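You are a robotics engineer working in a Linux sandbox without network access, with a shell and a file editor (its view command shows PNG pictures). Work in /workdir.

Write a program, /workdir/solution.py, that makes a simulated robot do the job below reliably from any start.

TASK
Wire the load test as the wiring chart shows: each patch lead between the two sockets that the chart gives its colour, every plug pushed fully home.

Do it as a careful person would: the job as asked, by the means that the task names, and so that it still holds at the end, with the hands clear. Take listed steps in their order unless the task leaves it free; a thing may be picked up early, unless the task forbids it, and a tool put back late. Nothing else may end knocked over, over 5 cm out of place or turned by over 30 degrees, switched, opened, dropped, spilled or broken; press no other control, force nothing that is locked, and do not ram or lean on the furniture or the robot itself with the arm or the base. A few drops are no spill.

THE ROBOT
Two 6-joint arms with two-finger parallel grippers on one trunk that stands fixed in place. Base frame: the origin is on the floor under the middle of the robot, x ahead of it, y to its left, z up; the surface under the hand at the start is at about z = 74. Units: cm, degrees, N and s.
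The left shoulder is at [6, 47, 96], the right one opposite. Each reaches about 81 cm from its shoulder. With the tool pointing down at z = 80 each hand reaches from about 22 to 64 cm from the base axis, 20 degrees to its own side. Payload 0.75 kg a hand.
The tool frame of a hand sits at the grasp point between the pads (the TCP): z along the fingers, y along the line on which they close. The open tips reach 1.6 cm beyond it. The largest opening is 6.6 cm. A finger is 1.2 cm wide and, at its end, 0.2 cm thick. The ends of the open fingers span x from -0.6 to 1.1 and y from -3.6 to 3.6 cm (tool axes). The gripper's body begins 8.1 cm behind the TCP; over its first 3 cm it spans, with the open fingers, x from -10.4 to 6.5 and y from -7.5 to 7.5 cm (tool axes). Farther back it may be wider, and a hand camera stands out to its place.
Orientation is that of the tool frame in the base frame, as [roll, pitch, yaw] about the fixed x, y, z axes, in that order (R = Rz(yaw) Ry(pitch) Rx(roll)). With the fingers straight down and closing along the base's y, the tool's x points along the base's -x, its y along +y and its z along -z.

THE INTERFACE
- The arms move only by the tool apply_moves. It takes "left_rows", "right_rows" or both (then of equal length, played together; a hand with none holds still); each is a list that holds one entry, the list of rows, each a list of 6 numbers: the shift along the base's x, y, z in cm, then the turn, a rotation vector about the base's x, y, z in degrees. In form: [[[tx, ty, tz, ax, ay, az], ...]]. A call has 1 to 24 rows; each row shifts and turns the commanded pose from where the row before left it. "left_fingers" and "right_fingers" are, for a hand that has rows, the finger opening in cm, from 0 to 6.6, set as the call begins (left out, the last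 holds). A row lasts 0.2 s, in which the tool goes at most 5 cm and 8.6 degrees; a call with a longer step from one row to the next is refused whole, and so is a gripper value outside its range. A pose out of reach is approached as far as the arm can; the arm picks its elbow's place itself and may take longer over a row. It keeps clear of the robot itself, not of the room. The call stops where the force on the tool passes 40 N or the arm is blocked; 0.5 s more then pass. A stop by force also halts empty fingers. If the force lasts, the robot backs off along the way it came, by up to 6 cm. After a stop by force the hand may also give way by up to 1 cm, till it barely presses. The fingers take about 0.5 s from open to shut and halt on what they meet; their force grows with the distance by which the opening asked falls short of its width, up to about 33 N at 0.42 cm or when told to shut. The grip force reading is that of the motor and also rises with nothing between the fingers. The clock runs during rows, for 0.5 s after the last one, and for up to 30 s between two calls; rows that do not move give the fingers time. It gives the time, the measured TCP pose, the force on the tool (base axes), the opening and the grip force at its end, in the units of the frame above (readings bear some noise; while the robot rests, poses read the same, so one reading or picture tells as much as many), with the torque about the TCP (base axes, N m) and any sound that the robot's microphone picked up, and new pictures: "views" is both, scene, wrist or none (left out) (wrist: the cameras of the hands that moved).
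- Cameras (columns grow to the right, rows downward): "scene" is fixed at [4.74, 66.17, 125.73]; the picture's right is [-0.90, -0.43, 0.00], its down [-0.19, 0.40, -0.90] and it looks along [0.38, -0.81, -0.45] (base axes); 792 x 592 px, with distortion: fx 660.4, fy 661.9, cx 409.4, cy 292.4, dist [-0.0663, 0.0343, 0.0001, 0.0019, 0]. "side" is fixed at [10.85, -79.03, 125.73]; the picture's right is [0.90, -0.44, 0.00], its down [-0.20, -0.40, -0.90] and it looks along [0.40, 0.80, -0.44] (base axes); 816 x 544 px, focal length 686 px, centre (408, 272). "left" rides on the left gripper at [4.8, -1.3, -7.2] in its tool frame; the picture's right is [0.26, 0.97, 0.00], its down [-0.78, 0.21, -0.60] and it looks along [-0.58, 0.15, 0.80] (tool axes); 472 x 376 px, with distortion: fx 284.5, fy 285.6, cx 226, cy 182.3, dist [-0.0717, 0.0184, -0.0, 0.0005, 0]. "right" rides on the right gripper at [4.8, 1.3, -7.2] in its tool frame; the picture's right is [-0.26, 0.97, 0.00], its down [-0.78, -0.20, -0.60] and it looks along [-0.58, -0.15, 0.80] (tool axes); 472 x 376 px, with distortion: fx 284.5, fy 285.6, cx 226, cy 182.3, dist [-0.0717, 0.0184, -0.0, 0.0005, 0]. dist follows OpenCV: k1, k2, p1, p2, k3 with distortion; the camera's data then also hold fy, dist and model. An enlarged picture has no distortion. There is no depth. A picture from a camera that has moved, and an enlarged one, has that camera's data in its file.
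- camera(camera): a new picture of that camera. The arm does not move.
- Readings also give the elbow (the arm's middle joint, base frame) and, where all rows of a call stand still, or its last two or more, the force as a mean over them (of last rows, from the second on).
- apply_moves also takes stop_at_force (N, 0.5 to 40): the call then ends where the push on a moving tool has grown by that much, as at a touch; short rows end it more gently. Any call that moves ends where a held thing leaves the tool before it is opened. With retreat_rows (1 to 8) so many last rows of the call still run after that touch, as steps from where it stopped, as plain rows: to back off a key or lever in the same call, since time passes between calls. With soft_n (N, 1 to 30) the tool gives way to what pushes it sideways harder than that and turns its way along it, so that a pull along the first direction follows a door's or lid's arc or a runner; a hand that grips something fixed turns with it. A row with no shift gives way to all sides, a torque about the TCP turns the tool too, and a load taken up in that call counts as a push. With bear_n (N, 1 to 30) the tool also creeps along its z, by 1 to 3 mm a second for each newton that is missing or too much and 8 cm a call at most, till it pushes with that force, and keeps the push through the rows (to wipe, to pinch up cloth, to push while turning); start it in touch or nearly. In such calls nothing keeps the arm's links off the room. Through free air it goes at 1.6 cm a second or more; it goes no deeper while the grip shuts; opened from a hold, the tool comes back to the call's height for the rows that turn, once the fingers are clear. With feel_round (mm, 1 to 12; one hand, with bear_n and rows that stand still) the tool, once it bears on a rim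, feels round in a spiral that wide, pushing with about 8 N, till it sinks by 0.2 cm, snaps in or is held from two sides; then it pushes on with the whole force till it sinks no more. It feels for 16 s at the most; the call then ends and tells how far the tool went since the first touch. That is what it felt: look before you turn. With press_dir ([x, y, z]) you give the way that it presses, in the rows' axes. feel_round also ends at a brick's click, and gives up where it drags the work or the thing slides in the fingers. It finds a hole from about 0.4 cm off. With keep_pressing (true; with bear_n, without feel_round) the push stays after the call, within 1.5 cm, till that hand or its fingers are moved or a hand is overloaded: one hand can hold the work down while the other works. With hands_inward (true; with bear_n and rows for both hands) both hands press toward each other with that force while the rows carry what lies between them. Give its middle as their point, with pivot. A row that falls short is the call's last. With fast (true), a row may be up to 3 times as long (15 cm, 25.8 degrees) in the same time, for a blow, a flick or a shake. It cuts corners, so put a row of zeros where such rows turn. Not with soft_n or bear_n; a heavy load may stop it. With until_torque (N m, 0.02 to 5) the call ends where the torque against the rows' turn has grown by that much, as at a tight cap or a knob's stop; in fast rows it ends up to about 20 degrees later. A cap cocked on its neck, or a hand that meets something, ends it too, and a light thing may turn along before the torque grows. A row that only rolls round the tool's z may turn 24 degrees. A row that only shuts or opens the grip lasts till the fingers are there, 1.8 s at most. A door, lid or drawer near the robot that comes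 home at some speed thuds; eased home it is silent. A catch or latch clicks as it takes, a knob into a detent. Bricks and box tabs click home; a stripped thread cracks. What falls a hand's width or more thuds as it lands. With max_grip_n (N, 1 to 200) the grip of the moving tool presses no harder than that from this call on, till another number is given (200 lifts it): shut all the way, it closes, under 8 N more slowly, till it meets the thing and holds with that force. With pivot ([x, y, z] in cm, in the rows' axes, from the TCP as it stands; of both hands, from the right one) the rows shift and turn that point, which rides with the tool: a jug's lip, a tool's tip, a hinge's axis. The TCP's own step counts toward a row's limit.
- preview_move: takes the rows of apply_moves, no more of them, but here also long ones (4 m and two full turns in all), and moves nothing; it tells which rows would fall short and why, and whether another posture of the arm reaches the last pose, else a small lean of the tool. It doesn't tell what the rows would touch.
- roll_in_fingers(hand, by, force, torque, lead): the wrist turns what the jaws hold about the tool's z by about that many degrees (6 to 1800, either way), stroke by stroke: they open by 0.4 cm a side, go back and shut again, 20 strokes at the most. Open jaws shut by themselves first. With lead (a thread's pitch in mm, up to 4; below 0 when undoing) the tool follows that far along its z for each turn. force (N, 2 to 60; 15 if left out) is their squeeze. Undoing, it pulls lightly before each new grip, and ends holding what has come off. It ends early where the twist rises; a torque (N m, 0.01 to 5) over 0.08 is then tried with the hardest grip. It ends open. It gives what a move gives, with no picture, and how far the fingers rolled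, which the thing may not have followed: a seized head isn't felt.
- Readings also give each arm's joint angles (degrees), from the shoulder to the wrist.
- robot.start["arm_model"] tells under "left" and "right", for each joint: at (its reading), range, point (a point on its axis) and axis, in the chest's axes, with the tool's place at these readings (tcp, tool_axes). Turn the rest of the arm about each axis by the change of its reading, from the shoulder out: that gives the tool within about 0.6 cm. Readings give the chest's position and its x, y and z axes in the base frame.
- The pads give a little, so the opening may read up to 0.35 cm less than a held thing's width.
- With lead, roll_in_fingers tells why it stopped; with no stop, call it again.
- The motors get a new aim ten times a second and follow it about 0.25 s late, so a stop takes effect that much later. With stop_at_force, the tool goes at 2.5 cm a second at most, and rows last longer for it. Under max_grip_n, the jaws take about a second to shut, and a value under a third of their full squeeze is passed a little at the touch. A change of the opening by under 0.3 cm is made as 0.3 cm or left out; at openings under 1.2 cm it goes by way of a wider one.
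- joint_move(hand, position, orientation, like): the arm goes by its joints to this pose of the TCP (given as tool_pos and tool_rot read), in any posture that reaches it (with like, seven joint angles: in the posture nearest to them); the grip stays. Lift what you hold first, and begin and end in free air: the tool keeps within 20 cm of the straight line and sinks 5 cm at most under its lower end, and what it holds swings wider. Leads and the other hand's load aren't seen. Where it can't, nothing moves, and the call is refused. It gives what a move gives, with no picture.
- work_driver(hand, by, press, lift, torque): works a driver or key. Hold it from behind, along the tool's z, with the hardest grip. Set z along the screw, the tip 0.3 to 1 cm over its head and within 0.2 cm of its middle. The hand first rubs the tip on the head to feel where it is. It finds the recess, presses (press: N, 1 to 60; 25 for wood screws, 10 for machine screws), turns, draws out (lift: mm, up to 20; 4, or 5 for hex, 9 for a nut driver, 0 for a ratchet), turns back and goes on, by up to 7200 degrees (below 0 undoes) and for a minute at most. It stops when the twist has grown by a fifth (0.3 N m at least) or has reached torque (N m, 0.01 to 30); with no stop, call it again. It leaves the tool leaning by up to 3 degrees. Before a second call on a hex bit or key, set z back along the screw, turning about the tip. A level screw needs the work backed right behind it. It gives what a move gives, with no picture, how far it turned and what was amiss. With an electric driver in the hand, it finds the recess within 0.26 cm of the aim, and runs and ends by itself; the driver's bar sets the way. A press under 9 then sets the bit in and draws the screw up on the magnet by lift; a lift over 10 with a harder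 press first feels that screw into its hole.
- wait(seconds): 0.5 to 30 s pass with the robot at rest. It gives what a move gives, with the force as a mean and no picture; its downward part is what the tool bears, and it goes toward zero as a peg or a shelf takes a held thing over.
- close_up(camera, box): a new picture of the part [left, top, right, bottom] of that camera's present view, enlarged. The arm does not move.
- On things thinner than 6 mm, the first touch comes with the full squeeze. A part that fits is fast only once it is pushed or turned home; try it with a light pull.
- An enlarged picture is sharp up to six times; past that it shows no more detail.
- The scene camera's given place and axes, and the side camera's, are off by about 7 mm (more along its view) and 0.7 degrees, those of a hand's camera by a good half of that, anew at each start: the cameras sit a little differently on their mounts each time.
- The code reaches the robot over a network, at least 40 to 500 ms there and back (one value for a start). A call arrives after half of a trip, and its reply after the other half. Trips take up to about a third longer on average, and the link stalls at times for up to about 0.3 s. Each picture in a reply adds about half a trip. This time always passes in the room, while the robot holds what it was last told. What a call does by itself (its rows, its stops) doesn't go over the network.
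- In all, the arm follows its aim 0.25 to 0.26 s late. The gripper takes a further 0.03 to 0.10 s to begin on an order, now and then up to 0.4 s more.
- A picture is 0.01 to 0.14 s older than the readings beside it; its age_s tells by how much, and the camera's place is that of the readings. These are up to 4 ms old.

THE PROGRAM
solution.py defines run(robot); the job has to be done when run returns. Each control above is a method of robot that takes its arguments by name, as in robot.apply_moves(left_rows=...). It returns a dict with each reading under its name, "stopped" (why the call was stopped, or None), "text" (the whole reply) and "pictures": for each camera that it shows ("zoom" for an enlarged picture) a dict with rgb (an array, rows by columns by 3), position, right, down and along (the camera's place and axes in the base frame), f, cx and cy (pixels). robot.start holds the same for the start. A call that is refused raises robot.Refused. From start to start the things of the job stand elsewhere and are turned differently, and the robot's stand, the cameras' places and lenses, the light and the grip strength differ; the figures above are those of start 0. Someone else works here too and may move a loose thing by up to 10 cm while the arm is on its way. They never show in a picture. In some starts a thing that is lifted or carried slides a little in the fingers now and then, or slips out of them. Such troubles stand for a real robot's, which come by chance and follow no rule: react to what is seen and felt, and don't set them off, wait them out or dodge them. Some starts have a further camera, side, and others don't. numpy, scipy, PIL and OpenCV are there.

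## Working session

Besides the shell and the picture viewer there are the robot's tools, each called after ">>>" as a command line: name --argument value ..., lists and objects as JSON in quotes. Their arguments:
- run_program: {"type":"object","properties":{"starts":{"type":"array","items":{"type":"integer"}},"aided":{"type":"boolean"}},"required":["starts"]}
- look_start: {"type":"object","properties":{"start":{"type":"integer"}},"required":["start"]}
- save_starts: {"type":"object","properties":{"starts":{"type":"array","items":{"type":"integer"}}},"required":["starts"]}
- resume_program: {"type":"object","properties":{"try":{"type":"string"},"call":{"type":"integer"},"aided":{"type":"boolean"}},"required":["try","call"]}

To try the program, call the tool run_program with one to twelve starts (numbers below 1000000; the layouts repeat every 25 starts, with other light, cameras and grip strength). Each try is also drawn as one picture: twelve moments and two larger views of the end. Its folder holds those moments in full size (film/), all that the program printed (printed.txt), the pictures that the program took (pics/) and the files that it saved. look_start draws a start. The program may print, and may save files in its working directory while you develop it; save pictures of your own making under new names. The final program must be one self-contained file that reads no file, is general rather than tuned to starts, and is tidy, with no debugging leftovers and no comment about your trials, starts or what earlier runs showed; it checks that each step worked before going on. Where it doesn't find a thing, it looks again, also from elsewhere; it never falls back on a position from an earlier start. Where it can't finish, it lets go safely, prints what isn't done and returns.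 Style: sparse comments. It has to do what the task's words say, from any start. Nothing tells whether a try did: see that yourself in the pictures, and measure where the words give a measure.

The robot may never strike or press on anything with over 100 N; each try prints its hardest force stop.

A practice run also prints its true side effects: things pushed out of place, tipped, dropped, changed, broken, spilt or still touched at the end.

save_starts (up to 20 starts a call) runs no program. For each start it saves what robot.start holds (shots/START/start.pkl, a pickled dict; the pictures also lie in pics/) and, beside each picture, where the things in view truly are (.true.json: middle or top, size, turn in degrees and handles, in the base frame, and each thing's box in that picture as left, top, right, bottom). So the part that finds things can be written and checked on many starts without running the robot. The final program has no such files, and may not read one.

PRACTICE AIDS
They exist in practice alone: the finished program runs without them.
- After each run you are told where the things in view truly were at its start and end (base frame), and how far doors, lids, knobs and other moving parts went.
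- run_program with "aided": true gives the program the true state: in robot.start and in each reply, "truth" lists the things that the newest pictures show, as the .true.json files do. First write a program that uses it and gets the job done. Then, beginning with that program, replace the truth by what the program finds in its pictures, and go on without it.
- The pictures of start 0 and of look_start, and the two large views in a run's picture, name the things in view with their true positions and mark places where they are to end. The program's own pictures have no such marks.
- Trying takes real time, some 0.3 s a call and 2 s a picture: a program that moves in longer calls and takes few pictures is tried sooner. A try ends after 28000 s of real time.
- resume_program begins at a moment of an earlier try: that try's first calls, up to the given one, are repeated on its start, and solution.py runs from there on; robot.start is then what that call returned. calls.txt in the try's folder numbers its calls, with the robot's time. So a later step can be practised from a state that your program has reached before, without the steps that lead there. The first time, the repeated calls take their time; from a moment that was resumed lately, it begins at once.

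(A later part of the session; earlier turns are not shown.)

```bash
cd /workdir; cat dev/p2_plugs.py dev/p3_held.py dev/p4_hand.py
```

```text
LYING_OUTLINE = ([(a, BARREL_R, angle) for angle in (0, 180) for a in np.linspace(-1.2, 1.2, 6)]
                 + [(SHOULDER, BARREL_R, angle) for angle in (25, 40, 55, 125, 140, 155)]
                 + [(a, r, angle) for a, r in ((-2.0, 0.33), (-2.4, 0.26), (-3.0, 0.2)) for angle in (0, 180)])


def ramp(x, low, high):
    return np.clip((x - low) / (high - low), 0, 1)


def wood_colour(views):
    """The table's colour, which serves as this camera's white balance."""
    pixels = np.concatenate([v.rgb[:80:2, ::2].reshape(-1, 3) for v in views]).astype(np.float32)
    return np.median(pixels[(pixels[:, 0] > 1.08 * pixels[:, 2]) & (pixels[:, 0] < 2.2 * pixels[:, 2])], 0)


def colour_maps(view):
    """For each lead colour, how well each pixel matches it, from 0 to 1."""
    relative = cv2.GaussianBlur(view.rgb.astype(np.float32), (0, 0), 0.7) / view.arm.wood
    r, g, b = np.log(relative + 0.05).transpose(2, 0, 1)
    maps = {'red': ramp(r - g, 0.2, 0.65),
            'yellow': ramp(np.minimum(r, g) - b, 0.25, 0.65) * ramp(r - g, 0.5, 0.3),
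            'green': ramp(g - r, 0.2, 0.65) * ramp(g - b, -0.25, -0.05),
            'blue': ramp(b - g, 0.2, 0.55) * ramp(g - r, 0.05, 0.25)}
    level = relative.mean(2)
    distance = (view.pos[2] - TABLE) / max(-view.axes[2, 2], 0.8)
    size = int(2.4 * view.f[0] / distance) | 1
    around = cv2.morphologyEx(level, cv2.MORPH_CLOSE, np.ones((size, size), np.uint8))
    maps['black'] = ramp(level / (np.minimum(around, 1.1) + 0.02), 0.8, 0.5) * (1 - np.max(list(maps.values()), 0))
    return maps


def outline(view, centre, axis, parts):
    """Points and outward normals on the outlines of many plugs.

    Each row of parts gives a place along the axis, the radius there, and the angle round the rim
    from the left flank (0) over the far side (90) to the right flank (180).
    """
    centre, axis = centre[:, None], axis[:, None]
    along, radius, angle = np.array(parts, float).T[..., None]
    sight = unit(centre + along * axis - view.pos)
    side, slant = unit(np.cross(axis, sight)), (axis * sight).sum(-1, keepdims=True)
    far, ahead = np.cross(side, axis) * np.sign(slant), unit(axis - slant * sight)
    c, s = np.cos(np.radians(angle)), np.sin(np.radians(angle))
    return centre + along * axis + radius * (c * side - s * far), unit((np.abs(slant) + 0.01) * c * side + s * ahead)


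def lying_score(view, likeness, trials, probe):
    """How well plugs at (x, y, yaw) on the table explain the colour map."""
    centre = np.c_[trials[:, :2], np.full(len(trials), view.arm.table + BARREL_R)]
    axis = heading(trials[:, 2])
    points, normals = outline(view, centre, axis, LYING_OUTLINE)
    edge = view.sample(likeness, points - normals * min(probe, 0.2)) - view.sample(likeness, points + normals * probe)
    left, right, front, tail = edge.reshape(len(trials), 4, -1).mean(2).T
    core = view.sample(likeness, centre[:, None] + np.array([-1, 0, 1, -2.1, -3.2, 2.7, 3.9])[:, None] * axis[:, None])
    return 0.4 * np.minimum(left, right) + 0.2 * front + 0.15 * tail + core @ [0.04, 0.04, 0.04, 0.07, 0.06, -0.05, -0.08]


def in_sight(view, x, y, yaw):
    """Whether a plug lying there would be wholly in the picture and clear of the open fingers."""
    along, side = heading(yaw), heading(yaw + 90)
    points = [np.array([x, y, view.arm.table + BARREL_R]) + a * along + s * side
              for a, s in ((-3, 0), (-1.5, 0.7), (-1.5, -0.7), (1.8, 0.7), (1.8, -0.7))]
    return view.sample(view.clear, np.array([points])).min() > 0.5


def find_plugs(view, likeness, low, high):
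    """Plugs of one colour that lie on the table between two corners, as (score, x, y, yaw), best first."""
    scale = 5
    grid = plane_grid(np.r_[low, view.arm.table + BARREL_R], X, Y, *np.subtract(high, low), scale)
    top = view.sample(likeness, grid)
    thick = cv2.GaussianBlur(top, (0, 0), 0.4 * scale) - 0.6 * cv2.GaussianBlur(top, (0, 0), 1.6 * scale)
    spots = sorted(peaks(thick, 0.3, 7), key=lambda p: -thick[tuple(p)])[:14]
    around = np.array(list(product(np.linspace(-1, 1, 7), np.linspace(-1, 1, 7), range(0, 360, 12))))
    found = []
    for j, i in spots:
        trials = around + np.r_[grid[j, i, :2], 0]
        values = lying_score(view, likeness, trials, 0.3)
        if values.max() > 0.3:
            best, value = climb(lambda t, s: lying_score(view, likeness, t, 0.12 + 0.15 * s),
                                trials[values.argmax()], [0.15, 0.15, 4])
            found.append(np.r_[value, best[:2], (best[2] + 180) % 360 - 180])
    kept = []
    for plug in sorted(found, key=lambda p: -p[0]):
        if plug[0] > 0.3 and in_sight(view, *plug[1:]) and all(np.linalg.norm(plug[1:3] - other[1:3]) > 1.1 for other in kept):
            kept.append(plug)
    return kept


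HELD_OUTLINE = np.array(
    [(a, BARREL_R, 0) for a in np.linspace(-1.2, 1.2, 9)] + [(a, BARREL_R, 180) for a in (-1.2, -1.0, -0.8, -0.6)]
    + [(SHOULDER, BARREL_R, angle) for angle in range(20, 135, 12)]
    + [(a, r, angle) for a, r in ((-1.5, 0.49), (-2.4, 0.26)) for angle in (-15, -30, 195, 210)]
    + [(a, 0.4 + 0.155 * (a + 1.5), angle) for a in (-1.95, -2.15, -2.35) for angle in (0, 180)]
    + [(a, PIN_R, angle) for a in (2.35, 2.6, 2.85) for angle in (0, 180)]
    + [(2.9, PIN_R, angle) for angle in (35, 60, 90, 120, 145)])


def tones(view, blur):
    """Brightness and two hues on a scale on which equal steps are about equally telling."""
    r, g, b = np.log(cv2.GaussianBlur(view.rgb.astype(np.float32), (0, 0), blur) + 12).transpose(2, 0, 1)
    return np.dstack([(r + g + b) / 3, 1.5 * (r - g), 0.75 * (r + g) - 1.5 * b])


def find_edges(view, image, points, normals, reach):
    """How far along its normal the strongest edge lies from each point, and how strong it is."""
    offsets = np.linspace(-1.4 * reach, 1.4 * reach, 29)
    profile = view.sample(image, points[:, None] + normals[:, None] * offsets[:, None]).reshape(len(points), 29, -1)
    slope = np.linalg.norm(profile[:, 6:] - profile[:, :-6], axis=2)
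    peak = slope.argmax(1)[:, None]
    weight = np.maximum(slope - 0.6 * slope.max(1, keepdims=True), 0) * (np.abs(np.arange(23) - peak) < 6) + 1e-9
    return weight @ offsets[3:-3] / weight.sum(1), slope.max(1)


def find_held(view, pitch):
    """Middle and axis of the plug in the fingers, and the share of its outline that was seen."""
    frame = view.rot * attitude(0, pitch).inv()
    nominal = view.tcp + frame.apply([0.4, 0, -1.4])
    ways = np.array([frame.apply(X), frame.apply(Y), unit(nominal - view.pos)])
    parts = HELD_OUTLINE * [1, 1, view.arm.side] + [0, 0, 90 - 90 * view.arm.side]
    spread = np.array([0.8, 0.12, 0.5, 1.5, 7])

    def pose(p):
        return nominal + p[:, :3] @ ways, frame.apply(unit(np.c_[np.ones(len(p)), np.tan(np.radians(p[:, 3:]))]))

    def score(trials, shrink):
        points, normals = outline(view, *pose(trials), parts)
        probe = normals * (0.025 + 0.035 * shrink)
        step = np.linalg.norm(view.sample(soft, points + probe) - view.sample(soft, points - probe), axis=2)
        return (step / (step + 0.15)).mean(1) - 0.004 * ((trials / spread) ** 2).sum(1)

    soft, sharp = tones(view, 1.8), tones(view, 1.2)
    trials = np.array(list(product(np.arange(-1.4, 1.5, 0.1), np.linspace(-0.18, 0.18, 7), [-0.5, 0, 0.5, 1], [0], range(-16, 17, 4))))
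    values = score(trials, 1)
    starts = [trials[np.where(trials[:, 2] == depth, values, -1).argmax()] for depth in np.unique(trials[:, 2])]
    p = max((climb(score, start, [0.07, 0.03, 0.15, 1, 2], (1, 0.4)) for start in starts), key=lambda fit: fit[1])[0]
    for reach in (0.07, 0.05):
        points, normals = (a[0] for a in outline(view, *pose(p[None]), parts))
        offset, strength = find_edges(view, sharp, points, normals, reach)
        target, weight = view.project(points + normals * offset[:, None]), strength / (strength + 0.1)
        across = unit(view.project(points + normals * 0.01) - view.project(points))

        def misfit(p):
            miss = ((view.project(outline(view, *pose(p[None]), parts)[0][0]) - target) * across).sum(1)
            return np.r_[miss * weight * 1000 / view.f[0], p / spread]

        fit = least_squares(misfit, p, loss='cauchy', x_scale=spread)
        p = fit.x
    centre, axis = pose(p[None])
    return centre[0], axis[0], np.mean((np.abs(fit.fun[:-5]) < 1.5) & (strength > 0.05))


def find_hole(view, socket, reach=1.3):
    """Middle of the socket's ring on the panel's plane, its apparent size, and the share of it that was seen."""
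    angles = np.radians(np.arange(0, 360, 6))
    spokes = np.c_[0 * angles, np.cos(angles), np.sin(angles)]
    level = tones(view, 1.2)[..., 0].copy()

    def fall(centres, radius, probe):
        inner, outer = (view.sample(level, centres[:, None] + spokes * (radius + d)) for d in (-probe, probe))
        return np.tanh((inner - outer) / 0.4)

    steps = np.arange(-reach, reach + 0.01, 0.05)
    centres = socket + np.array(list(product([0], steps, steps)))
    votes = np.maximum(fall(centres, RING_R, 0.08), 0).mean(1) + 0.5 * np.maximum(-fall(centres, HOLE_R, 0.08), 0).mean(1)
    centre, size = centres[votes.argmax()], 1.0
    radii, normals = np.repeat([RING_R, HOLE_R], len(spokes)), np.tile(spokes, (2, 1))
    for window in (0.09, 0.06):
        offset = find_edges(view, level, centre + normals * size * radii[:, None], normals, window)[0]
        clear = np.r_[fall(centre[None], size * RING_R, 0.08)[0], -fall(centre[None], size * HOLE_R, 0.08)[0]] > 0.6
        points = centre + normals * (size * radii + offset)[:, None]

        def misfit(p):
            miss = np.linalg.norm(points[:, 1:] - p[:2], axis=1) - p[2] * radii - p[3] * (radii < RING_R)
            return np.r_[miss[clear] / 0.012, (p[2] - 1) / 0.03, p[3] / 0.02]

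        fit = least_squares(misfit, np.r_[centre[1:], size, 0], loss='cauchy')
        centre, size = np.r_[socket[0], fit.x[:2]], fit.x[2]
    return centre, size, (np.abs(fit.fun[:-2]) < 2).sum() / len(radii)
GRIP_BEHIND = 0.6


def touch_height(pitch, roll, opening=2.6):
    """Height of the TCP when the fingertips meet the table."""
    pitch, roll = np.radians([pitch, roll])
    return (1.6 * np.cos(pitch) + 0.85 * np.sin(pitch)) * np.cos(roll) + opening / 2 * abs(np.sin(roll))


def grasp_pose(arm, plug, grip, opening=2.6):
    """Pose of the hand with its tips on the table beside the plug; grip is (pitch, roll, turn from the plug's heading)."""
    pitch, roll, turn = grip
    yaw, height = (plug[3] + turn + 180) % 360 - 180, touch_height(pitch, roll, opening)
    behind = GRIP_BEHIND * heading(plug[3]) - (25 - pitch) / 50 * heading(yaw)
    aside = (height - BARREL_R) * np.tan(np.radians(roll)) * heading(yaw - 90)
    return np.r_[plug[1:3], arm.table + height] - behind + aside, attitude(yaw, pitch, roll)


def way_down(view, colour, plug, grip, panel):
    """Where along the plug the fingertips can best come down among the other leads: (along, left gap, right gap)."""
    maps = colour_maps(view)
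    clutter = np.max(list(maps.values()), 0) * view.clear
    foreign = np.max([m for c, m in maps.items() if c != colour], 0) * view.clear
    forward, left = heading(plug[3] + grip[2]), heading(plug[3] + grip[2] + 90)
    sole = np.linspace(-0.4, 1.5, 9)[:, None, None] * forward
    options = []
    for along in np.arange(-4, 3.1, 0.5):
        centre = np.r_[plug[1:3], view.arm.table + 0.5] + (along - GRIP_BEHIND) * heading(plug[3])
        if along > 0 and centre[0] > panel - 3:
            continue
        cost, gaps = 0.25 * abs(along), []
        for side in (left, -left):
            def cost_of(gap):
                under = view.sample(clutter, centre + sole + np.array([gap - 0.15, gap + 0.1, gap + 0.4])[:, None] * side)
                within = view.sample(foreign, centre + sole + np.linspace(0, gap, 5)[:, None] * side)
                return 3 * np.sort(under.ravel())[-3:].mean() + 3 * within.mean() + 0.8 * (1.3 - gap)

            gaps.append(min((1.3, 1.1, 0.95), key=cost_of))
            cost += cost_of(gaps[-1])
        options.append((cost, along, *gaps))
    return min(options)[1:]


def lower(arm, height):
    """Down until the fingertips touch; says whether they got to the table."""
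    for push in (4, 6, 9):
        before = arm.pos[2]
        arm.send([[0, 0, -0.15, 0, 0, 0]] * 24, stop_at_force=push)
        above = arm.pos[2] - arm.table - height
        if above < (0.25 if arm.touched else -0.3) or (push > 4 and above < 0.7 and before - arm.pos[2] < 0.12):
            break
    if above < (0.3 if arm.touched else 0.7):
        arm.table, arm.touched = arm.table + above * (0.5 if arm.touched else 1), True
        return 0.0
    return above


def offset_seen(view, colour, plug):
    """How far the plug between the open fingers is from where it was thought to be."""
    likeness = colour_maps(view)[colour]
    best, score = climb(lambda t, s: lying_score(view, likeness, t, 0.12 + 0.15 * s), plug[1:], [0.3, 0.3, 4])
    return np.r_[0, best - plug[1:]] * (score > 0.6)
```

```bash
cd /workdir; cat dev/p5_job.py; cat dev/rec.py dev/nv.py dev/sum.sh dev/build.py
```

```text
SURE, LIKELY = 0.62, 0.45


def strain(arm, poses, panel):
    """What it costs to pass through these poses: near full stretch, a straight wrist or the instruments."""
    stretch, bend, sideways = np.transpose([arm.posture(*pose) for pose in poses])
    corners = np.vstack([pos + rot.apply(list(product((-10.4, 7), (-7.5, 7.5), [-8.1]))) for pos, rot in poses[:1]])
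    if stretch.max() > 0.975 or ((corners[:, 0] > panel - 1) & (corners[:, 2] < TABLE + 11)).any():
        return np.inf
    return 30 * max(stretch.max() - 0.91, 0) + 0.3 * max(14 - np.hypot(np.maximum(bend, 0), sideways).min(), 0)


class Job:
    def __init__(self, robot):
        self.robot = robot
        self.arms = [Arm(robot, 'left'), Arm(robot, 'right')]
        self.sockets = self.wiring = self.panel = None
        self.seated = set()
        self.lying = {colour: [] for colour in COLOURS}
        self.failures = Counter()

    def note(self, tag, **data):
        pass

    def ends(self, colour):
        return [k for k, c in enumerate(self.wiring) if c == colour]

    def free_sockets(self, colour):
        return [k for k in self.ends(colour) if k not in self.seated]

    def park(self, arm):
        if not arm.parked:
            arm.move(([25, 42 * arm.side, 104], attitude()), fingers=OPEN, rest=0)
            arm.parked = True

    def use(self, arm):
        self.park(self.arms[arm is self.arms[0]])
        arm.parked = False
        return arm

    def look(self, arm, place, pitch, inward=0):
        self.use(arm).move((np.array(place, float), attitude(-inward * arm.side, pitch)), fingers=OPEN, rest=2, look=True)
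        return arm.view()

    def survey(self):
        """Calibrate both hands' cameras on the row of sockets, and find the sockets with them."""
        views, tops = [arm.view() for arm in self.arms], []
        for arm in self.arms:
            s = arm.side
            views += [self.look(arm, place, 25) for place in ([29, 22 * s, 100], [38, 6 * s, 88], [29, 5 * s, 103])]
            tops += [self.look(arm, [29, y * s, 102], 0, 8) for y in (7, 24)]
            own = [v for v in views + tops if v.arm is arm]
            calibrate_fingers(arm, own)
            arm.wood = wood_colour(own[-2:])
        rings = [find_rings(view, PANEL) for view in views]
        view, pixels = max(zip(views, rings), key=lambda pair: len(pair[1]))
        if len(pixels) != SOCKETS:
            raise Failed('the sockets are not all seen')
        self.sockets = view.hit(pixels, 0, PANEL)
        for least, doubt in ((5, 4), (2, 1)):
            sightings = [(v, p, match_row(v, p, self.sockets, doubt)) for v, p in zip(views, rings) if len(p) >= least]
            self.sockets = fit_rig(self.arms, [s for s in sightings if s[2] is not None], self.sockets)
            for view in views + tops:
                view.place()
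        self.panel = self.sockets[:, 0].mean()
        self.read_wiring()
        for view in tops:
            self.search(view)

    def read_wiring(self):
        middle = self.sockets.mean(0)
        near, far = self.arms[::-1 if middle[1] < 2 else 1]
        for arm, x, inward in ((near, 25, 10), (near, 22, 16), (near, 22, 4), (far, 24, 10), (far, 22, 20)):
            y = arm.side * max(arm.side * middle[1], -2)
            self.look(arm, [x, y, 94], 32, inward)
            view = arm.zoom(middle + [[17, 22, 18], [17, -22, 18], [13, 0, 6]], 8)
            self.wiring = read_chart(view, middle)
            self.note('chart', view=view, wiring=self.wiring)
            if self.wiring:
                return
        raise Failed('the chart cannot be read')

    def search(self, view, least=SURE):
        """Bring the list of lying plugs up to date with a picture taken with open fingers."""
        view.clear = view.arm.clear
        maps = colour_maps(view)
        low, high = (20, view.pos[1] - 30), (self.panel - 1, view.pos[1] + 30)
        for colour in COLOURS:
            count = len(self.free_sockets(colour))
            found = [p for p in find_plugs(view, maps[colour] * view.clear, low, high) if p[0] > least] if count else []
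            unseen = [p for p in self.lying[colour] if not in_sight(view, *p[1:])
                      and all(np.linalg.norm(p[1:3] - other[1:3]) > 2 for other in found)]
            self.lying[colour] = (found + unseen)[:count]
        self.note('search', view=view, lying=self.lying)

    def missing(self, colours):
        return [c for c in colours if len(self.lying[c]) < len(self.free_sockets(c))]

    def overlook(self, y, colours, arm=None):
        """Look down on the table about y, and farther afield while plugs of these colours are missing."""
        for shift, x, least in ((0, 29, SURE), (-14, 29, SURE), (14, 29, SURE), (0, 35, LIKELY), (-22, 29, LIKELY), (22, 29, LIKELY)):
            spot = np.clip(y + shift, self.sockets[-1, 1] - 5, self.sockets[0, 1] + 5)
            if arm is None or arm.side * spot < -6:
                arm = self.arms[int(spot < 0)]
            reach = max(arm.side * spot, 0.6 * (x - 29))
            self.search(self.look(arm, [x, arm.side * reach, 102], 0, 8 + 2 * (reach - arm.side * spot)), least)
            if not self.missing(colours):
                return

    def loop(self, colour):
        """Points on the table along the loop that this lead makes once it is plugged in."""
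        a, b = self.sockets[self.ends(colour), 1]
        u = np.sin(np.linspace(-np.pi / 2, np.pi / 2, 25))
        return np.c_[self.panel - 2 - np.sqrt(235 - (a - b) ** 2 / 4) * np.sqrt(1 - np.abs(u) ** 2.5), (a + b + (a - b) * u) / 2]

    def covering(self, first, second):
        """How much the finished loop of one lead would hinder the plugs of another."""
        loop, cost = self.loop(first), 0
        low, high = loop[:, 1].min(), loop[:, 1].max()
        beyond = max(max(low - y, y - high, 0) for y in self.sockets[self.ends(second), 1])
        for plug in self.lying[second]:
            cost += 2 * ramp(np.linalg.norm(loop - plug[1:3], axis=1).min(), 3.5, 1)
            cost += ramp(min(plug[2] - low, high - plug[2]), -2, 1) * ramp(plug[1], 32, 38) * (0.3 + 0.15 * beyond)
        return cost

    def next_lead(self):
        """A lead that is begun is finished first; else the order is taken in which finished loops hinder least."""
        left = [c for c in COLOURS if self.free_sockets(c)]
        costs = {(a, b): self.covering(a, b) for a, b in permutations(left, 2)}

        def cost(order):
            return (sum(costs[a, b] for k, a in enumerate(order) for b in order[k + 1:])
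                    + 12 * len(self.free_sockets(order[0])) + 8 * max(self.failures[order[0]] - 1, 0) + 50 * (not self.lying[order[0]]))

        return min(permutations(left), key=cost)[0]

    def insertion(self, arm, socket, pitch):
        """Cost and roll of the easiest pose at the socket."""
        home = self.sockets[socket] + [-2, 0, 1.4]
        return min((strain(arm, [(home, attitude(0, pitch, roll))], self.panel) + 0.003 * roll ** 2, roll)
                   for roll in -arm.side * np.arange(0, 31, 5))

    def grasps(self, arm, plug, pitch, goal, roll_there, turns):
        """Cost and grip of each way to take the plug up and carry it to the goal."""
        for roll, turn in product(-arm.side * np.array([0, 5, 10]), turns):
            place, rot = grasp_pose(arm, plug, (pitch, roll, turn))
            yaw = (plug[3] + turn + 180) % 360 - 180
            poses = [(place, rot)] + [(place + t * (goal - place) + 5 * Z,
                                       attitude((1 - t) * yaw, pitch, roll + t * (roll_there - roll))) for t in (0, 0.3, 0.6)]
            if abs(yaw) < 105:
                yield (strain(arm, poses, self.panel) + 0.01 * roll ** 2 + 0.06 * (25 - pitch) + 0.1 * min(abs(turn), 40),
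                       (pitch, roll, turn))

    def awkward(self, colour, plug, socket):
        """What speaks against beginning the lead with this plug and socket."""
        cost = 0.1 * abs(plug[2] - self.sockets[socket, 1])
        for partner in self.lying[colour]:
            if partner is not plug and len(self.free_sockets(colour)) == 2:
                way = 1 if socket == self.ends(colour)[0] else -1
                cost += 6 * (way * (plug[2] - partner[2]) < 0) + 0.8 * max(way * (partner[2] - self.sockets[socket, 1]) + 3.5, 0)
        return cost + 4 * self.failures[colour, tuple(np.round(plug[1:3] / 3))]

    def choose(self, colour):
        """The best (plug, arm, grip, socket, roll there); the socket is None if the plug has to be moved first."""
        options = []
        for plug, socket, arm in product(self.lying[colour], self.free_sockets(colour), self.arms):
            awkward = self.awkward(colour, plug, socket) + 0.3 * arm.parked
            for pitch in (25, 20, 15):
                there, roll = self.insertion(arm, socket, pitch)
                if np.isfinite(there):
                    options += [(awkward + there + cost, plug, arm, grip, socket, roll) for cost, grip in self.grasps(
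                        arm, plug, pitch, self.sockets[socket] - [6, 0, 2], roll, (0, -12, 12, -24, 24))]
            for pitch, turns in ((25, (0, -24, 24)), (10, (0, -24, 24)), (0, (0, 180))):
                options += [(awkward + 9 + cost, plug, arm, grip, None, 0) for cost, grip in self.grasps(
                    arm, plug, pitch, np.array([38, arm.side, TABLE + 2]), 0, turns)]
        cost, *best = min(options, key=lambda option: option[0], default=[np.inf])
        if not np.isfinite(cost):
            raise Failed(f'no {colour} plug is within reach')
        return best

    def examine(self, arm, colour, plug):
        """A close look from above, just before the plug is taken; returns the picture and the plug's place."""
        y = max(arm.side * plug[2], min(plug[1] - 47, 1))
        view = self.look(arm, [plug[1] - 5, arm.side * y, TABLE + 14], 15, 8 + 3 * (y - arm.side * plug[2]))
        view.clear = arm.clear
        found = find_plugs(view, colour_maps(view)[colour] * view.clear, plug[1:3] - 4, plug[1:3] + 4)
        found = [p for p in found if p[0] > LIKELY and np.linalg.norm(p[1:3] - plug[1:3]) < 1.5
                 and heading(p[3]) @ heading(plug[3]) > 0.94]
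        self.note('examine', view=view, colour=colour, plug=plug, found=found)
        if not found:
            self.lying[colour] = [p for p in self.lying[colour] if p is not plug]
            self.search(view)
            raise Moved(f'the {colour} plug is not where it was')
        return view, found[0]

    def pick(self, arm, colour, plug, grip):
        view, plug = self.examine(arm, colour, plug)
        along, left, right = way_down(view, colour, plug, grip, self.panel)
        opening, height = left + right, touch_height(*grip[:2], left + right)
        sideways = heading(plug[3] + grip[2] + 90)
        self.note('way', along=along, left=left, right=right)

        def above(along, lift):
            place, rot = grasp_pose(arm, plug, grip, opening)
            return place + along * heading(plug[3]) + (left - right) / 2 * sideways + lift * Z, rot

        place, rot = above(along, 7)
        arm.move((place + [min(self.panel - 6 - place[0], 0), 0, 2], rot), above(along, 4), above(along, 1.8),
                 step=2.5, rest=2, fingers=opening, look=True)
        for _ in range(3):
            plug = plug + offset_seen(arm.view(), colour, plug) * (abs(along) < 2.2)
            miss = (above(along, 0)[0] - arm.pos) @ sideways
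            self.note('hover', view=arm.view(), colour=colour, plug=plug, miss=miss)
            if abs(miss) < min(left, right) - 0.8:
                break
            arm.move(above(along, 3.5), above(along, 1.8), step=1.5, rest=2, look=True)
        gap = lower(arm, height)
        if gap > 0.55:
            raise Failed(f'something is in the way of the {colour} plug')
        lift = 0.15 * (gap == 0 and grip[1] == 0)
        for _ in range(3):
            slide = (above(0, 0)[0] - arm.pos) @ heading(plug[3])
            slide = slide * (abs(slide) > 0.35)
            arm.move((arm.pos + slide * heading(plug[3]) + lift * Z, arm.rot), step=0.7, rest=2, look=bool(slide))
            if not slide:
                break
            plug, lift = plug + offset_seen(arm.view(), colour, plug), 0
            self.note('slid', view=arm.view(), colour=colour, plug=plug, slide=slide)
        arm.grip(0)
        self.lying[colour] = [p for p in self.lying[colour] if np.linalg.norm(p[1:3] - plug[1:3]) > 2]
        self.note('grip', arm=arm, colour=colour, gap=gap)
        if not 0.85 < arm.width < 1.25:
            raise Failed(f'the {colour} plug is not in the fingers')
        back = arm.pos - 2 * heading(plug[3]) + 1.2 * Z
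        return [(back, arm.rot), (np.array([min(back[0], self.panel - 6), back[1], TABLE + 9]), arm.rot)]

    def aim(self, arm, socket, pitch, reach):
        """The held plug's tip and axis, and the hole, all from one close picture."""
        if not 0.85 < arm.width < 1.25:
            raise Failed('the plug has slipped out of the fingers')
        frame = arm.rot * attitude(0, pitch).inv()
        view = arm.zoom(np.array([arm.pos + frame.apply([-2.4, 0, -1.5]), self.sockets[socket] + 0.9 * Z]), 12)
        centre, axis, seen = find_held(view, pitch)
        hole, size, share = find_hole(view, self.sockets[socket] + arm.panel_error * X, reach)
        ahead = frame.inv().apply(centre - view.tcp)[0]
        self.note('aim', view=view, socket=socket, pitch=pitch, miss=hole - centre - PIN_TIP * axis, axis=np.degrees(axis[1:]), seen=seen, size=size, share=share, ahead=ahead)
        if seen < 0.45 or not -0.2 < ahead < 1.7:
            raise Failed('the plug sits badly in the fingers')
        return centre + PIN_TIP * axis, axis, view.pos + (hole - view.pos) / size ** 0.4 if share > 0.25 else None

    def line_up(self, arm, socket, pitch, reach):
        """Bring the pin square in front of the hole; returns what is left between them."""
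        for attempt in range(7):
            tip, axis, hole = self.aim(arm, socket, pitch, reach if attempt == 0 else 0.7)
            if hole is None:
                arm.move((arm.pos + [-0.3, -0.5 * arm.side, 0], arm.rot), rest=2)
                continue
            miss = hole - tip
            if miss[0] < 1.3 and np.hypot(*miss[1:]) < 0.12 + 0.015 * attempt and axis[0] > np.cos(np.radians(2.5)):
                return miss
            turn = Rot.from_rotvec(np.cross(axis, X) * (axis[0] < np.cos(np.radians(1.2))))
            goal, rot = hole - 0.75 * X + turn.apply(arm.pos - tip), turn * arm.rot
            arm.move((goal - 2 * X, rot), (goal, rot), step=1.0, rest=2)
        raise Failed('the pin cannot be lined up')

    def enter(self, arm, socket, pitch):
        """Put the pin into the hole under a light push; returns that push."""
        for attempt in range(4):
            gap = self.line_up(arm, socket, pitch, 1.3 if attempt == 0 else 0.7)[0]
            panel = arm.pos[0] + gap
            for push, advance, depth in ((6, gap + 0.5, 0.7), (10, 0, 0.6)):
                arm.bear(push * X, advance)
                if arm.pos[0] - panel > depth:
                    return push, panel + 0.5
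            self.note('missed', depth=arm.pos[0] - panel)
            self.aim(arm, socket, pitch, 0.7)
            arm.panel_error += 0.7 * np.clip(arm.pos[0] - panel - 0.1, -0.4, 0.3)
            arm.bear(0 * X, -0.6)
            arm.move((arm.pos - 1.5 * X, arm.rot), step=1, rest=2)
        raise Failed('the pin does not find the hole')

    def push_home(self, arm, push, reached):
        """Raise the push until the plug snaps in, then let the arm relax; says whether it did."""
        while not (snapped := 'snap' in arm.reply.get('heard', '')):
            more = min(4, 36 - np.linalg.norm(arm.force))
            if more < 1.5 or push > 30 or arm.reply['stopped']:
                break
            advance = max(arm.pos[0] - reached, 0)
            push, reached = push + more, reached + advance
            arm.bear(push * X, advance)
        self.note('pushed', load=push, heard=snapped)
        arm.bear(0 * X)
        return snapped

    def insert(self, arm, path, socket, pitch, roll):
        rot = attitude(0, pitch, roll)
        before = self.sockets[socket] - (PIN_TIP + GRIP_BEHIND + 2.7) * X + attitude(0, 0, roll).apply([0, -0.4 * arm.side, -1.4])
        arm.move(*path, (before + [-1, 0, 4], rot), (before - X, rot), (before, rot), step=2.5, rest=2)
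        if self.push_home(arm, *self.enter(arm, socket, pitch)):
            return
        for _ in range(2):
            arm.grip(2.0)
            arm.move((arm.pos - 0.8 * X, arm.rot), step=1, rest=1)
            arm.grip(0)
            if 0.85 < arm.width < 1.25 and self.push_home(arm, 6, arm.pos[0]):
                return
        raise Failed('the plug does not go home')

    def free_spot(self, colour, y):
        """A place near y on the table that is clear of loops and plugs."""
        loops = [self.loop(c) for c in COLOURS if c != colour and len(self.free_sockets(c)) < 2]
        taken = np.vstack([np.zeros((1, 2))] + loops + [p[1:3] for plugs in self.lying.values() for p in plugs])
        spots = np.array(list(product((33, 36, 39, 42), y + np.arange(-5, 6))))
        room = np.linalg.norm(spots[:, None] - taken, axis=2).min(1)
        return spots[(np.minimum(room, 4) - 0.1 * np.abs(spots - [39, y]).sum(1)).argmax()]

    def put_down(self, arm, path, spot, pitch, yaw=0):
        rot, height = attitude(yaw, pitch), touch_height(pitch, 0, 1.2)
        arm.move(*path, (np.r_[spot, TABLE + 9], rot), (np.r_[spot, arm.table + height + 1.5], rot), step=2.5)
        arm.send([[0, 0, -0.15, 0, 0, 0]] * 9, stop_at_force=6)

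    def release(self, arm):
        arm.grip(2.4)
        up = -arm.rot.apply(Z)
        arm.move((arm.pos + 4 * up, arm.rot), (arm.pos + 4 * up + [-3, 0, 7], arm.rot), step=2.5, rest=0)

    def do_plug(self, colour):
        plug, arm, grip, socket, roll = self.choose(colour)
        self.note('wire', colour=colour, plug=plug, socket=socket, arm=arm, grip=[int(g) for g in grip], roll=int(roll))
        watch = np.mean([p[2] for p in self.lying[colour] if p is not plug] or [plug[2]])
        try:
            path = self.pick(arm, colour, plug, grip)
            if socket is None:
                yaw = np.clip((plug[3] + 360) % 360 - 180 - 100 * np.sign(plug[3]), -100, 100) if grip[2] == 180 else 0
                self.put_down(arm, path, self.free_spot(colour, 4 * arm.side), grip[0], yaw)
            else:
                try:
                    self.insert(arm, path, socket, grip[0], roll)
                    self.seated.add(socket)
                except Failed:
                    if arm.width > 0.6:
                        back = arm.pos - 3.5 * X
                        spot = self.free_spot(colour, arm.side * max(arm.side * back[1], 3))
                        self.put_down(arm, [(back, arm.rot), (back + 3 * Z, arm.rot)], spot, grip[0])
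                    raise
        except Moved as trouble:
            self.note('trouble', text=str(trouble))
            self.failures[colour] += 0.3
            if self.missing([colour]):
                self.overlook(plug[2], [colour], arm)
            return
        except Failed as trouble:
            self.note('trouble', text=str(trouble))
            self.failures.update([colour, (colour, tuple(np.round(plug[1:3] / 3)))])
            watch = arm.pos[1]
        self.release(arm)
        if self.free_sockets(colour):
            self.lying[colour] = []
            self.overlook(0.75 * watch + 0.25 * arm.pos[1], [colour], arm)

    def work(self):
        self.survey()
        for _ in range(26):
            if len(self.seated) == SOCKETS:
                break
            for colour in self.missing(COLOURS)[:1]:
                if not any(self.lying[c] and len(self.free_sockets(c)) == 1 for c in COLOURS):
                    self.overlook(np.mean([p[2] for p in self.lying[colour]] or [self.sockets[self.ends(colour), 1].mean()]), [colour])
            colour = self.next_lead()
            try:
                self.do_plug(colour)
            except Failed as trouble:
                self.note('trouble', text=str(trouble))
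                self.failures[colour] += 2
                self.lying[colour] = []
        for arm in self.arms:
            self.park(arm)
import copy,pickle,time,numpy as np
np.set_printoptions(precision=2,suppress=True,linewidth=170)
class Rec:
    def __init__(s,robot): s.r=robot; s.start=robot.start; s.Refused=robot.Refused; s.n=0; s.truth=robot.start.get('truth'); s.out=open('log.txt','w'); s.notes=[]; s.calls=[]; s.t=0
    def say(s,*a): print(*a,file=s.out,flush=True)
    def __getattr__(s,name):
        f=getattr(s.r,name)
        def g(**k):
            r=f(**k); s.n+=1
            if r.get('truth'): s.truth=r['truth']
            s.t=r.get('time',s.t)
            s.calls.append((name,k,{a:b for a,b in r.items() if a not in('pictures','text')}))
            h='left' if 'left_rows' in k else 'right' if 'right_rows' in k else k.get('hand')
            if h and h+'_tool_pos' in r:
                ex={a:b for a,b in r.items() if not a.startswith(('left_','right_','chest','left j','right j','stop')) and a not in('text','pictures','truth','time','stopped')}
                s.say('  ',s.n,h[0],r[h+'_tool_pos'],r[h+'_tool_rot'],'F',r.get(h+'_mean force',r[h+'_ft_force']),'w',r[h+'_width'],'q4,5 %d %d'%tuple(r[h+'_joint angles'][4:6]),(r['stopped'] or '')[11:70],'t',r['time'],ex or '')
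            return r
        return g
def freeze(x):
    n=type(x).__name__
    if n=='Arm': a=copy.copy(x); a.robot=None; a.reply=None; return a
    if n=='View': v=copy.copy(x); v.arm=freeze(x.arm); v.clear=None; v.arm.clear=None if not hasattr(v.arm,'clear') else v.arm.clear.astype(bool); return v
    if isinstance(x,(list,tuple)): return [freeze(i) for i in x]
    if isinstance(x,dict): return {k:freeze(i) for k,i in x.items()}
    return copy.deepcopy(x)
def note(s,tag,**d):
    R=s.robot; R.notes.append(dict(tag=tag,n=R.n,truth=R.truth,sockets=copy.deepcopy(s.sockets),seated=set(s.seated),**freeze(d)))
    def f(k,v):
        n=type(v).__name__
        if n=='Arm': return v.name
        if n=='View': return ''
        if k=='lying': return ' '.join(c[:3]+str([np.round(p,1).tolist() for p in P]) for c,P in v.items() if P)
        if isinstance(v,float): return f'{k}={v:.2f}'
        return f'{k}={v}'
    R.say(R.n,tag.upper(),*[f(k,v) for k,v in d.items()])
def save(R): pickle.dump(R.notes,open('notes.pkl','wb')); pickle.dump(R.calls,open('calls.pkl','wb'))
import sys; sys.path.insert(0,'/workdir/dev')
import pickle,glob,cv2,numpy as np
from full import *
from mont import montage
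np.set_printoptions(precision=2,suppress=True,linewidth=170)
_c={}
def load(d):
    if d not in _c: _c[d]=pickle.load(open(f'/workdir/runs/{d}/notes.pkl','rb'))
    return _c[d]
def notes(pat,*tags):
    out=[]
    for p in sorted(glob.glob(f'/workdir/runs/{pat}/notes.pkl')):
        d=p.split('/')[-2]
        for n in load(d):
            if not tags or n['tag'] in tags:
                n['run']=d; n['id']=f"{d[:3]}s{d[9:]}#{n['n']}"
                if 'view' in n and n['view'].clear is None: n['view'].clear=np.ones(n['view'].rgb.shape[:2],np.float32)
                out.append(n)
    return out
def bgr(v,gamma=1.0,k=1):
    im=v.rgb[...,::-1].copy()
    if gamma!=1: im=(255*(im/255.)**gamma).astype(np.uint8)
    if k!=1: im=cv2.resize(im,None,fx=k,fy=k,interpolation=cv2.INTER_CUBIC)
    return im
def dots(im,uv,col=(255,0,255),r=1,k=1):
    for u in np.reshape(uv,(-1,2)): cv2.circle(im,tuple(np.round(((u+.5)*k-.5)*16).astype(int)),r*16,col,-1,cv2.LINE_AA,4)
def show(ims,cols,size=None,labels=None,f='a'): cv2.imwrite(f'/workdir/v/{f}.png',montage([i[::-1,::-1].copy() for i in ims],cols,size,labels))
if __name__=='__main__':
    N=[n for n in notes(sys.argv[1]) if 'view' in n and (n['tag'] in sys.argv[2].split(',') or str(n['n']) in sys.argv[2].split(','))]
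    a,b=(map(int,sys.argv[5].split(':')) if len(sys.argv)>5 else (0,99)); N=N[a:b]
    w=int(sys.argv[4]); show([bgr(n['view'],.8) for n in N],int(sys.argv[3]),(w,int(w*376/472)),[n['id'][3:]+n['tag'] for n in N])
#!/bin/bash
# one line per attempt
for d in "$@"; do echo "== $d"; grep -E "WIRE|TROUBLE|PUSHED|MISSED|WAY|Error|CHART|NOTE" runs/$d/log.txt | sed -E "s/np.int64|np.float64//g; s/colour=|plug=|socket=|grip=|text=|roll=|load=|heard=|depth=//g; s/ +/ /g; s/^[0-9]+ WAY along=([-0-9.]+) left=([0-9.]+) right=([0-9.]+)/way \1,\2,\3/; s/way 0.00,1.30,1.30//; s/^[0-9]+ PUSHED/P/; s/^[0-9]+ MISSED/miss/; s/^[0-9]+ TROUBLE/!!/; s/the [a-z]+ plug //; s/CHART wiring=\(.*/chart ok/; s/\[ /[/; s/([0-9]\.[0-9])[0-9]+/\1/g" | awk '/WIRE/{sub(/WIRE /,"");printf "\n%s",$0;next} {printf " %s",$0} END{print ""}'; done
import glob,sys
def source(): return '\n\n\n'.join(open(f).read().strip('\n') for f in sorted(glob.glob('/workdir/dev/p[0-9]_*.py')))+'\n'
if __name__=='__main__':
    open(sys.argv[1] if len(sys.argv)>1 else '/workdir/dev/full.py','w').write(source())
```

```bash
cd /workdir; bash dev/sum.sh 016_start3 016_start1 016_start4 | cut -c1-170
```

```text
== 016_start3
 15 chart ok
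15 red [0.9 39.3 21.1 -1. ] 0 left [25, 0, 0] 0  P 34 False P 26 False !! the plug does not go home
62 yellow [0.9 39.8 28.4 5.2 ] 4 left [25, 0, 0] 0  P 18 True
81 yellow [0.9 40.3 32.3 77.6 ] 1 left [25, 0, 0] 0 way 3.0,1.3,1.3 P 34 False !! the plug does not go home !! no yellow plug is within reach
122 red [0.9 42.4 9.0 -44. ] 2 left [25, 0, 0] 0  !! is not in the fingers
146 blue [0.9 43.9 -18.5 21.6 ] 9 right [25, 0, 0] 0  P 22 True
170 blue [0.9 47.9 -11.0 6.4 ] 6 right [25, 0, 0] 10  P 18 True
195 green [0.5 38.2 58.1 5. ] None left [10, 0, 0] 0 way -1.0,1.3,1.3 !! something is in the way of the green plug
209 green [0.5 31.8 58.1 171.6 ] None left [0, 0, 180] 0  !! something is in the way of the green plug
220 black [0.5 48.5 39.3 1.2 ] 5 left [20, 0, 0] -10  !! is not in the fingers
239 black [0.5 42.3 39.3 2.2 ] 5 left [15, 0, 0] -10  !! is not in the fingers !! no yellow plug is within reach
264 red [0.9 42.6 9.1 -45. ] 2 left [25, 0, 0] 0  P 14 False !! the plug does not go home
299 green [0.5 37.9 57.8 2.6 ] None left [10, 0, 0] 0 way 0.0,1.1,1.3 !! something is in the way of the green plug
310 black [0.5 48.9 39.3 0.4 ] 5 left [20, 0, 0] -10  !! is not in the fingers
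321 green [0.5 31.7 59.0 -136.8 ] None left [0, 0, 180] 0 !! is not where it was
322 black [0.5 48.9 39.3 -0.6 ] 5 left [20, 0, 0] -10 !! is not where it was
323 green [0.6 31.5 58.5 -86.8 ] None left [10, 0, 0] 0 way 0.0,1.3,0.9 !! something is in the way of the green plug
334 black [0.5 43.5 39.4 2.2 ] 5 left [15, 0, 0] -10 !! is not where it was
339 yellow [0.4 37.7 21.2 -133.6 ] None left [0, -5, 180] 0 !! is not where it was
344 black [0.8 37.6 2.3 -29. ] 5 left [25, 0, 0] -5  miss 0.1 P 26 False !! the plug does not go home
393 red [0.5 36.9 63.7 -132.6 ] None left [0, 0, 180] 0 !! is not where it was
400 yellow [0.4 37.8 21.1 -132.4 ] None left [0, -5, 180] 0 !! is not where it was
413 yellow [0.4 37.8 21.2 -132.6 ] None left [0, -5, 180] 0 !! is not where it was
418 green [0.8 48.4 6.8 27.4 ] 8 right [25, 10, 0] 0 way 0.0,1.3,1.1 !! something is in the way of the green plug !! no yellow plug is within reach
== 016_start1
 14 chart ok
14 green [0.8 38.1 0.7 -34.4 ] 8 right [25, 10, 0] 0 way 0.5,1.3,1.3 miss 0.3 P 26 False !! the plug does not go home
62 green [0.8 42.6 7.3 56.6 ] 7 right [25, 0, 0] 0 way -3.5,1.3,1.3 P 26 True
99 green [0.4 45.9 -10.0 -3.6 ] 8 right [25, 0, 0] 0 !! is not where it was
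112 green [0.5 46. -10.0 -2.4 ] 8 right [25, 0, 0] 0 way 2.5,1.3,1.3 !! the plug sits badly in the fingers !! no green plug is within reach
147 yellow [0.9 38.7 20.3 -8.6 ] 4 left [25, 0, 0] -5 way 0.5,1.3,1.3 P 26 True
169 yellow [0.8 39.7 23.1 71. ] 1 left [25, 0, 0] 0 way 3.0,1.3,1.3 P 34 False !! the plug does not go home
203 red [0.9 37.2 -2.9 81. ] 0 left [15, -10, -24] 0 way 3.0,1.3,1.3 !! is not in the fingers
214 red [0.9 37.8 -3.2 76.6 ] 0 left [15, -10, -24] 0 way 3.0,1.3,1.1 P 30 True
238 red [0.8 39.0 1.1 -66.4 ] 2 left [25, 0, 0] 0 way -3.5,1.3,1.3 !! the plug has slipped out of the fingers
248 red [0.8 38.7 1.3 -77.2 ] 2 left [25, 0, 0] 0 way 3.0,0.9,1.3 !! is not in the fingers
260 blue [0.8 41.7 -20.6 13. ] 6 right [25, 0, 0] 0 way 1.0,1.3,1.3 P 18 True
282 blue [0.9 42.7 -24.7 -58.4 ] 9 right [25, 0, 0] 0  P 22 True
303 red [0.8 38.5 1.4 -79.4 ] 2 left [25, 0, 0] 0 way 3.0,1.1,1.3 !! is not in the fingers
313 black [0.6 43. -11.6 -83.4 ] None right [25, 5, 0] 0 way -3.0,1.3,0.9 !! something is in the way of the black plug
325 black [0.7 40.6 -14.3 -57.8 ] 5 right [25, 0, 0] 10 way -2.5,1.3,1.3 !! is not in the fingers
339 red [0.9 38.4 1.3 -82.4 ] 2 left [25, 0, 0] 0 way 2.0,1.1,1.3 !! is not in the fingers
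350 black [0.6 38.6 -14.5 -77.2 ] 5 right [25, 0, 0] 10 way -2.0,1.3,1.3 !! is not in the fingers
364 red [0.9 38.3 1.3 -82.8 ] 2 left [25, 0, 0] 0 way -3.5,1.3,1.3 !! is not in the fingers
375 black [0.7 38.8 -18.4 -75.8 ] 5 right [25, 0, 0] 10  miss 0.2 P 22 True
408 black [0.6 44.3 -13.5 -81.6 ] None right [25, 5, 0] 0 way 1.5,1.3,1.3
420 black [0.7 43.7 -13.9 -90. ] None right [25, 5, 0] 0  !! something is in the way of the black plug
428 black [0.7 43.7 -13.9 -90.8 ] None right [25, 5, 0] 0 way -1.0,1.3,1.3 !! is not in the fingers
438 black [0.7 43.9 -13.9 -94.8 ] None right [10, 10, 0] 0 
449 black [0.7 47.1 -8.2 4. ] None right [25, 0, 0] 0 way -0.5,1.3,1.3 !! something is in the way of the black plug
457 black [0.7 46.5 -8.3 6.4 ] None right [25, 0, 0] 0 way -1.0,1.3,1.3 !! is not in the fingers
== 016_start4
 14 chart ok
14 yellow [0.9 39.9 19.5 -17. ] 4 left [25, 0, 0] -20  P 18 True
33 yellow [0.9 41.0 17.2 57.6 ] 1 left [25, 0, 0] 0 way 3.0,1.3,1.3 P 18 True
52 red [0.9 46.1 8.3 -1. ] 0 left [25, 0, 0] 0  P 18 True
78 red [0.5 36.4 54.5 -112.6 ] 2 left [25, 0, 12] 0 !! is not where it was
84 red [0.5 36.3 54.3 -114. ] 2 left [25, 0, 12] 0 !! is not where it was
90 red [0.5 36.3 54.4 -112.6 ] 2 left [25, 0, 12] 0 !! is not where it was
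96 red [0.5 36.3 54.4 -112.6 ] 2 left [25, 0, 12] 0 !! is not where it was
102 red [0.5 36.3 54.4 -113.2 ] 2 left [25, 0, 12] 0 !! is not where it was
108 red [0.5 36.3 54.4 -113.2 ] 2 left [25, 0, 12] 0 !! is not where it was
121 red [0.9 50.7 1.9 -15.4 ] 2 left [25, -5, 0] 0 way -0.5,1.3,1.3 !! is not in the fingers
146 red [0.8 50.8 1.7 -13.6 ] 2 left [25, -5, 0] 0 way -0.5,1.3,1.3 !! the plug sits badly in the fingers
160 black [0.7 36.5 -11.5 23.6 ] 3 right [25, 0, 0] 20 way -1.0,1.3,1.3 miss 0.2 P 26 False P 10 False !! the plug does not go home
208 green [0.9 48.6 -16.3 -2.8 ] 8 right [25, 0, 0] 0  P 22 True
229 green [0.9 49.1 -12.2 28.6 ] 7 right [25, 0, 0] 0  P 18 True
245 black [0.8 38.0 -13.7 -73. ] 5 right [25, 0, 0] 0 way -4.0,1.3,1.3 !! is not in the fingers
259 blue [0.9 42.3 -26.9 0.6 ] 9 right [25, 0, 0] 0  P 22 True
277 blue [0.8 46.7 -19.7 13.6 ] 6 right [25, 0, 0] 0 way -3.5,1.3,1.3 P 18 True
294 red [0.9 48.8 3.7 -15. ] 2 left [25, 0, 0] 0 way 0.5,0.9,1.3 !! something is in the way of the red plug
306 red [0.9 48.8 3.8 -15.6 ] 2 left [25, 0, 0] 0 way 0.5,0.9,1.3 !! something is in the way of the red plug
317 red [0.9 48.7 3.8 -15. ] 2 left [25, 0, 0] 0 way 0.0,0.9,1.3 !! something is in the way of the red plug
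328 red [0.8 48.9 3.8 -16.6 ] 2 left [25, 0, 0] 0 way 0.0,0.9,1.3 !! something is in the way of the red plug
339 black [0.6 37.9 -12.0 -96.6 ] 5 right [25, 0, 0] 0  P 18 True
362 black [0.5 43.3 -0.0 101.2 ] 3 right [25, 0, -12] 20 !! is not where it was
368 black [0.4 50.5 29.3 3.6 ] 3 left [25, 0, 0] 0 !! is not where it was
373 black [0.5 42.8 29.7 1.6 ] 3 left [25, 0, 0] 0  !! is not in the fingers
384 black [0.5 48.9 29.7 0.4 ] 3 left [25, 0, 0] 0 !! is not where it was
```

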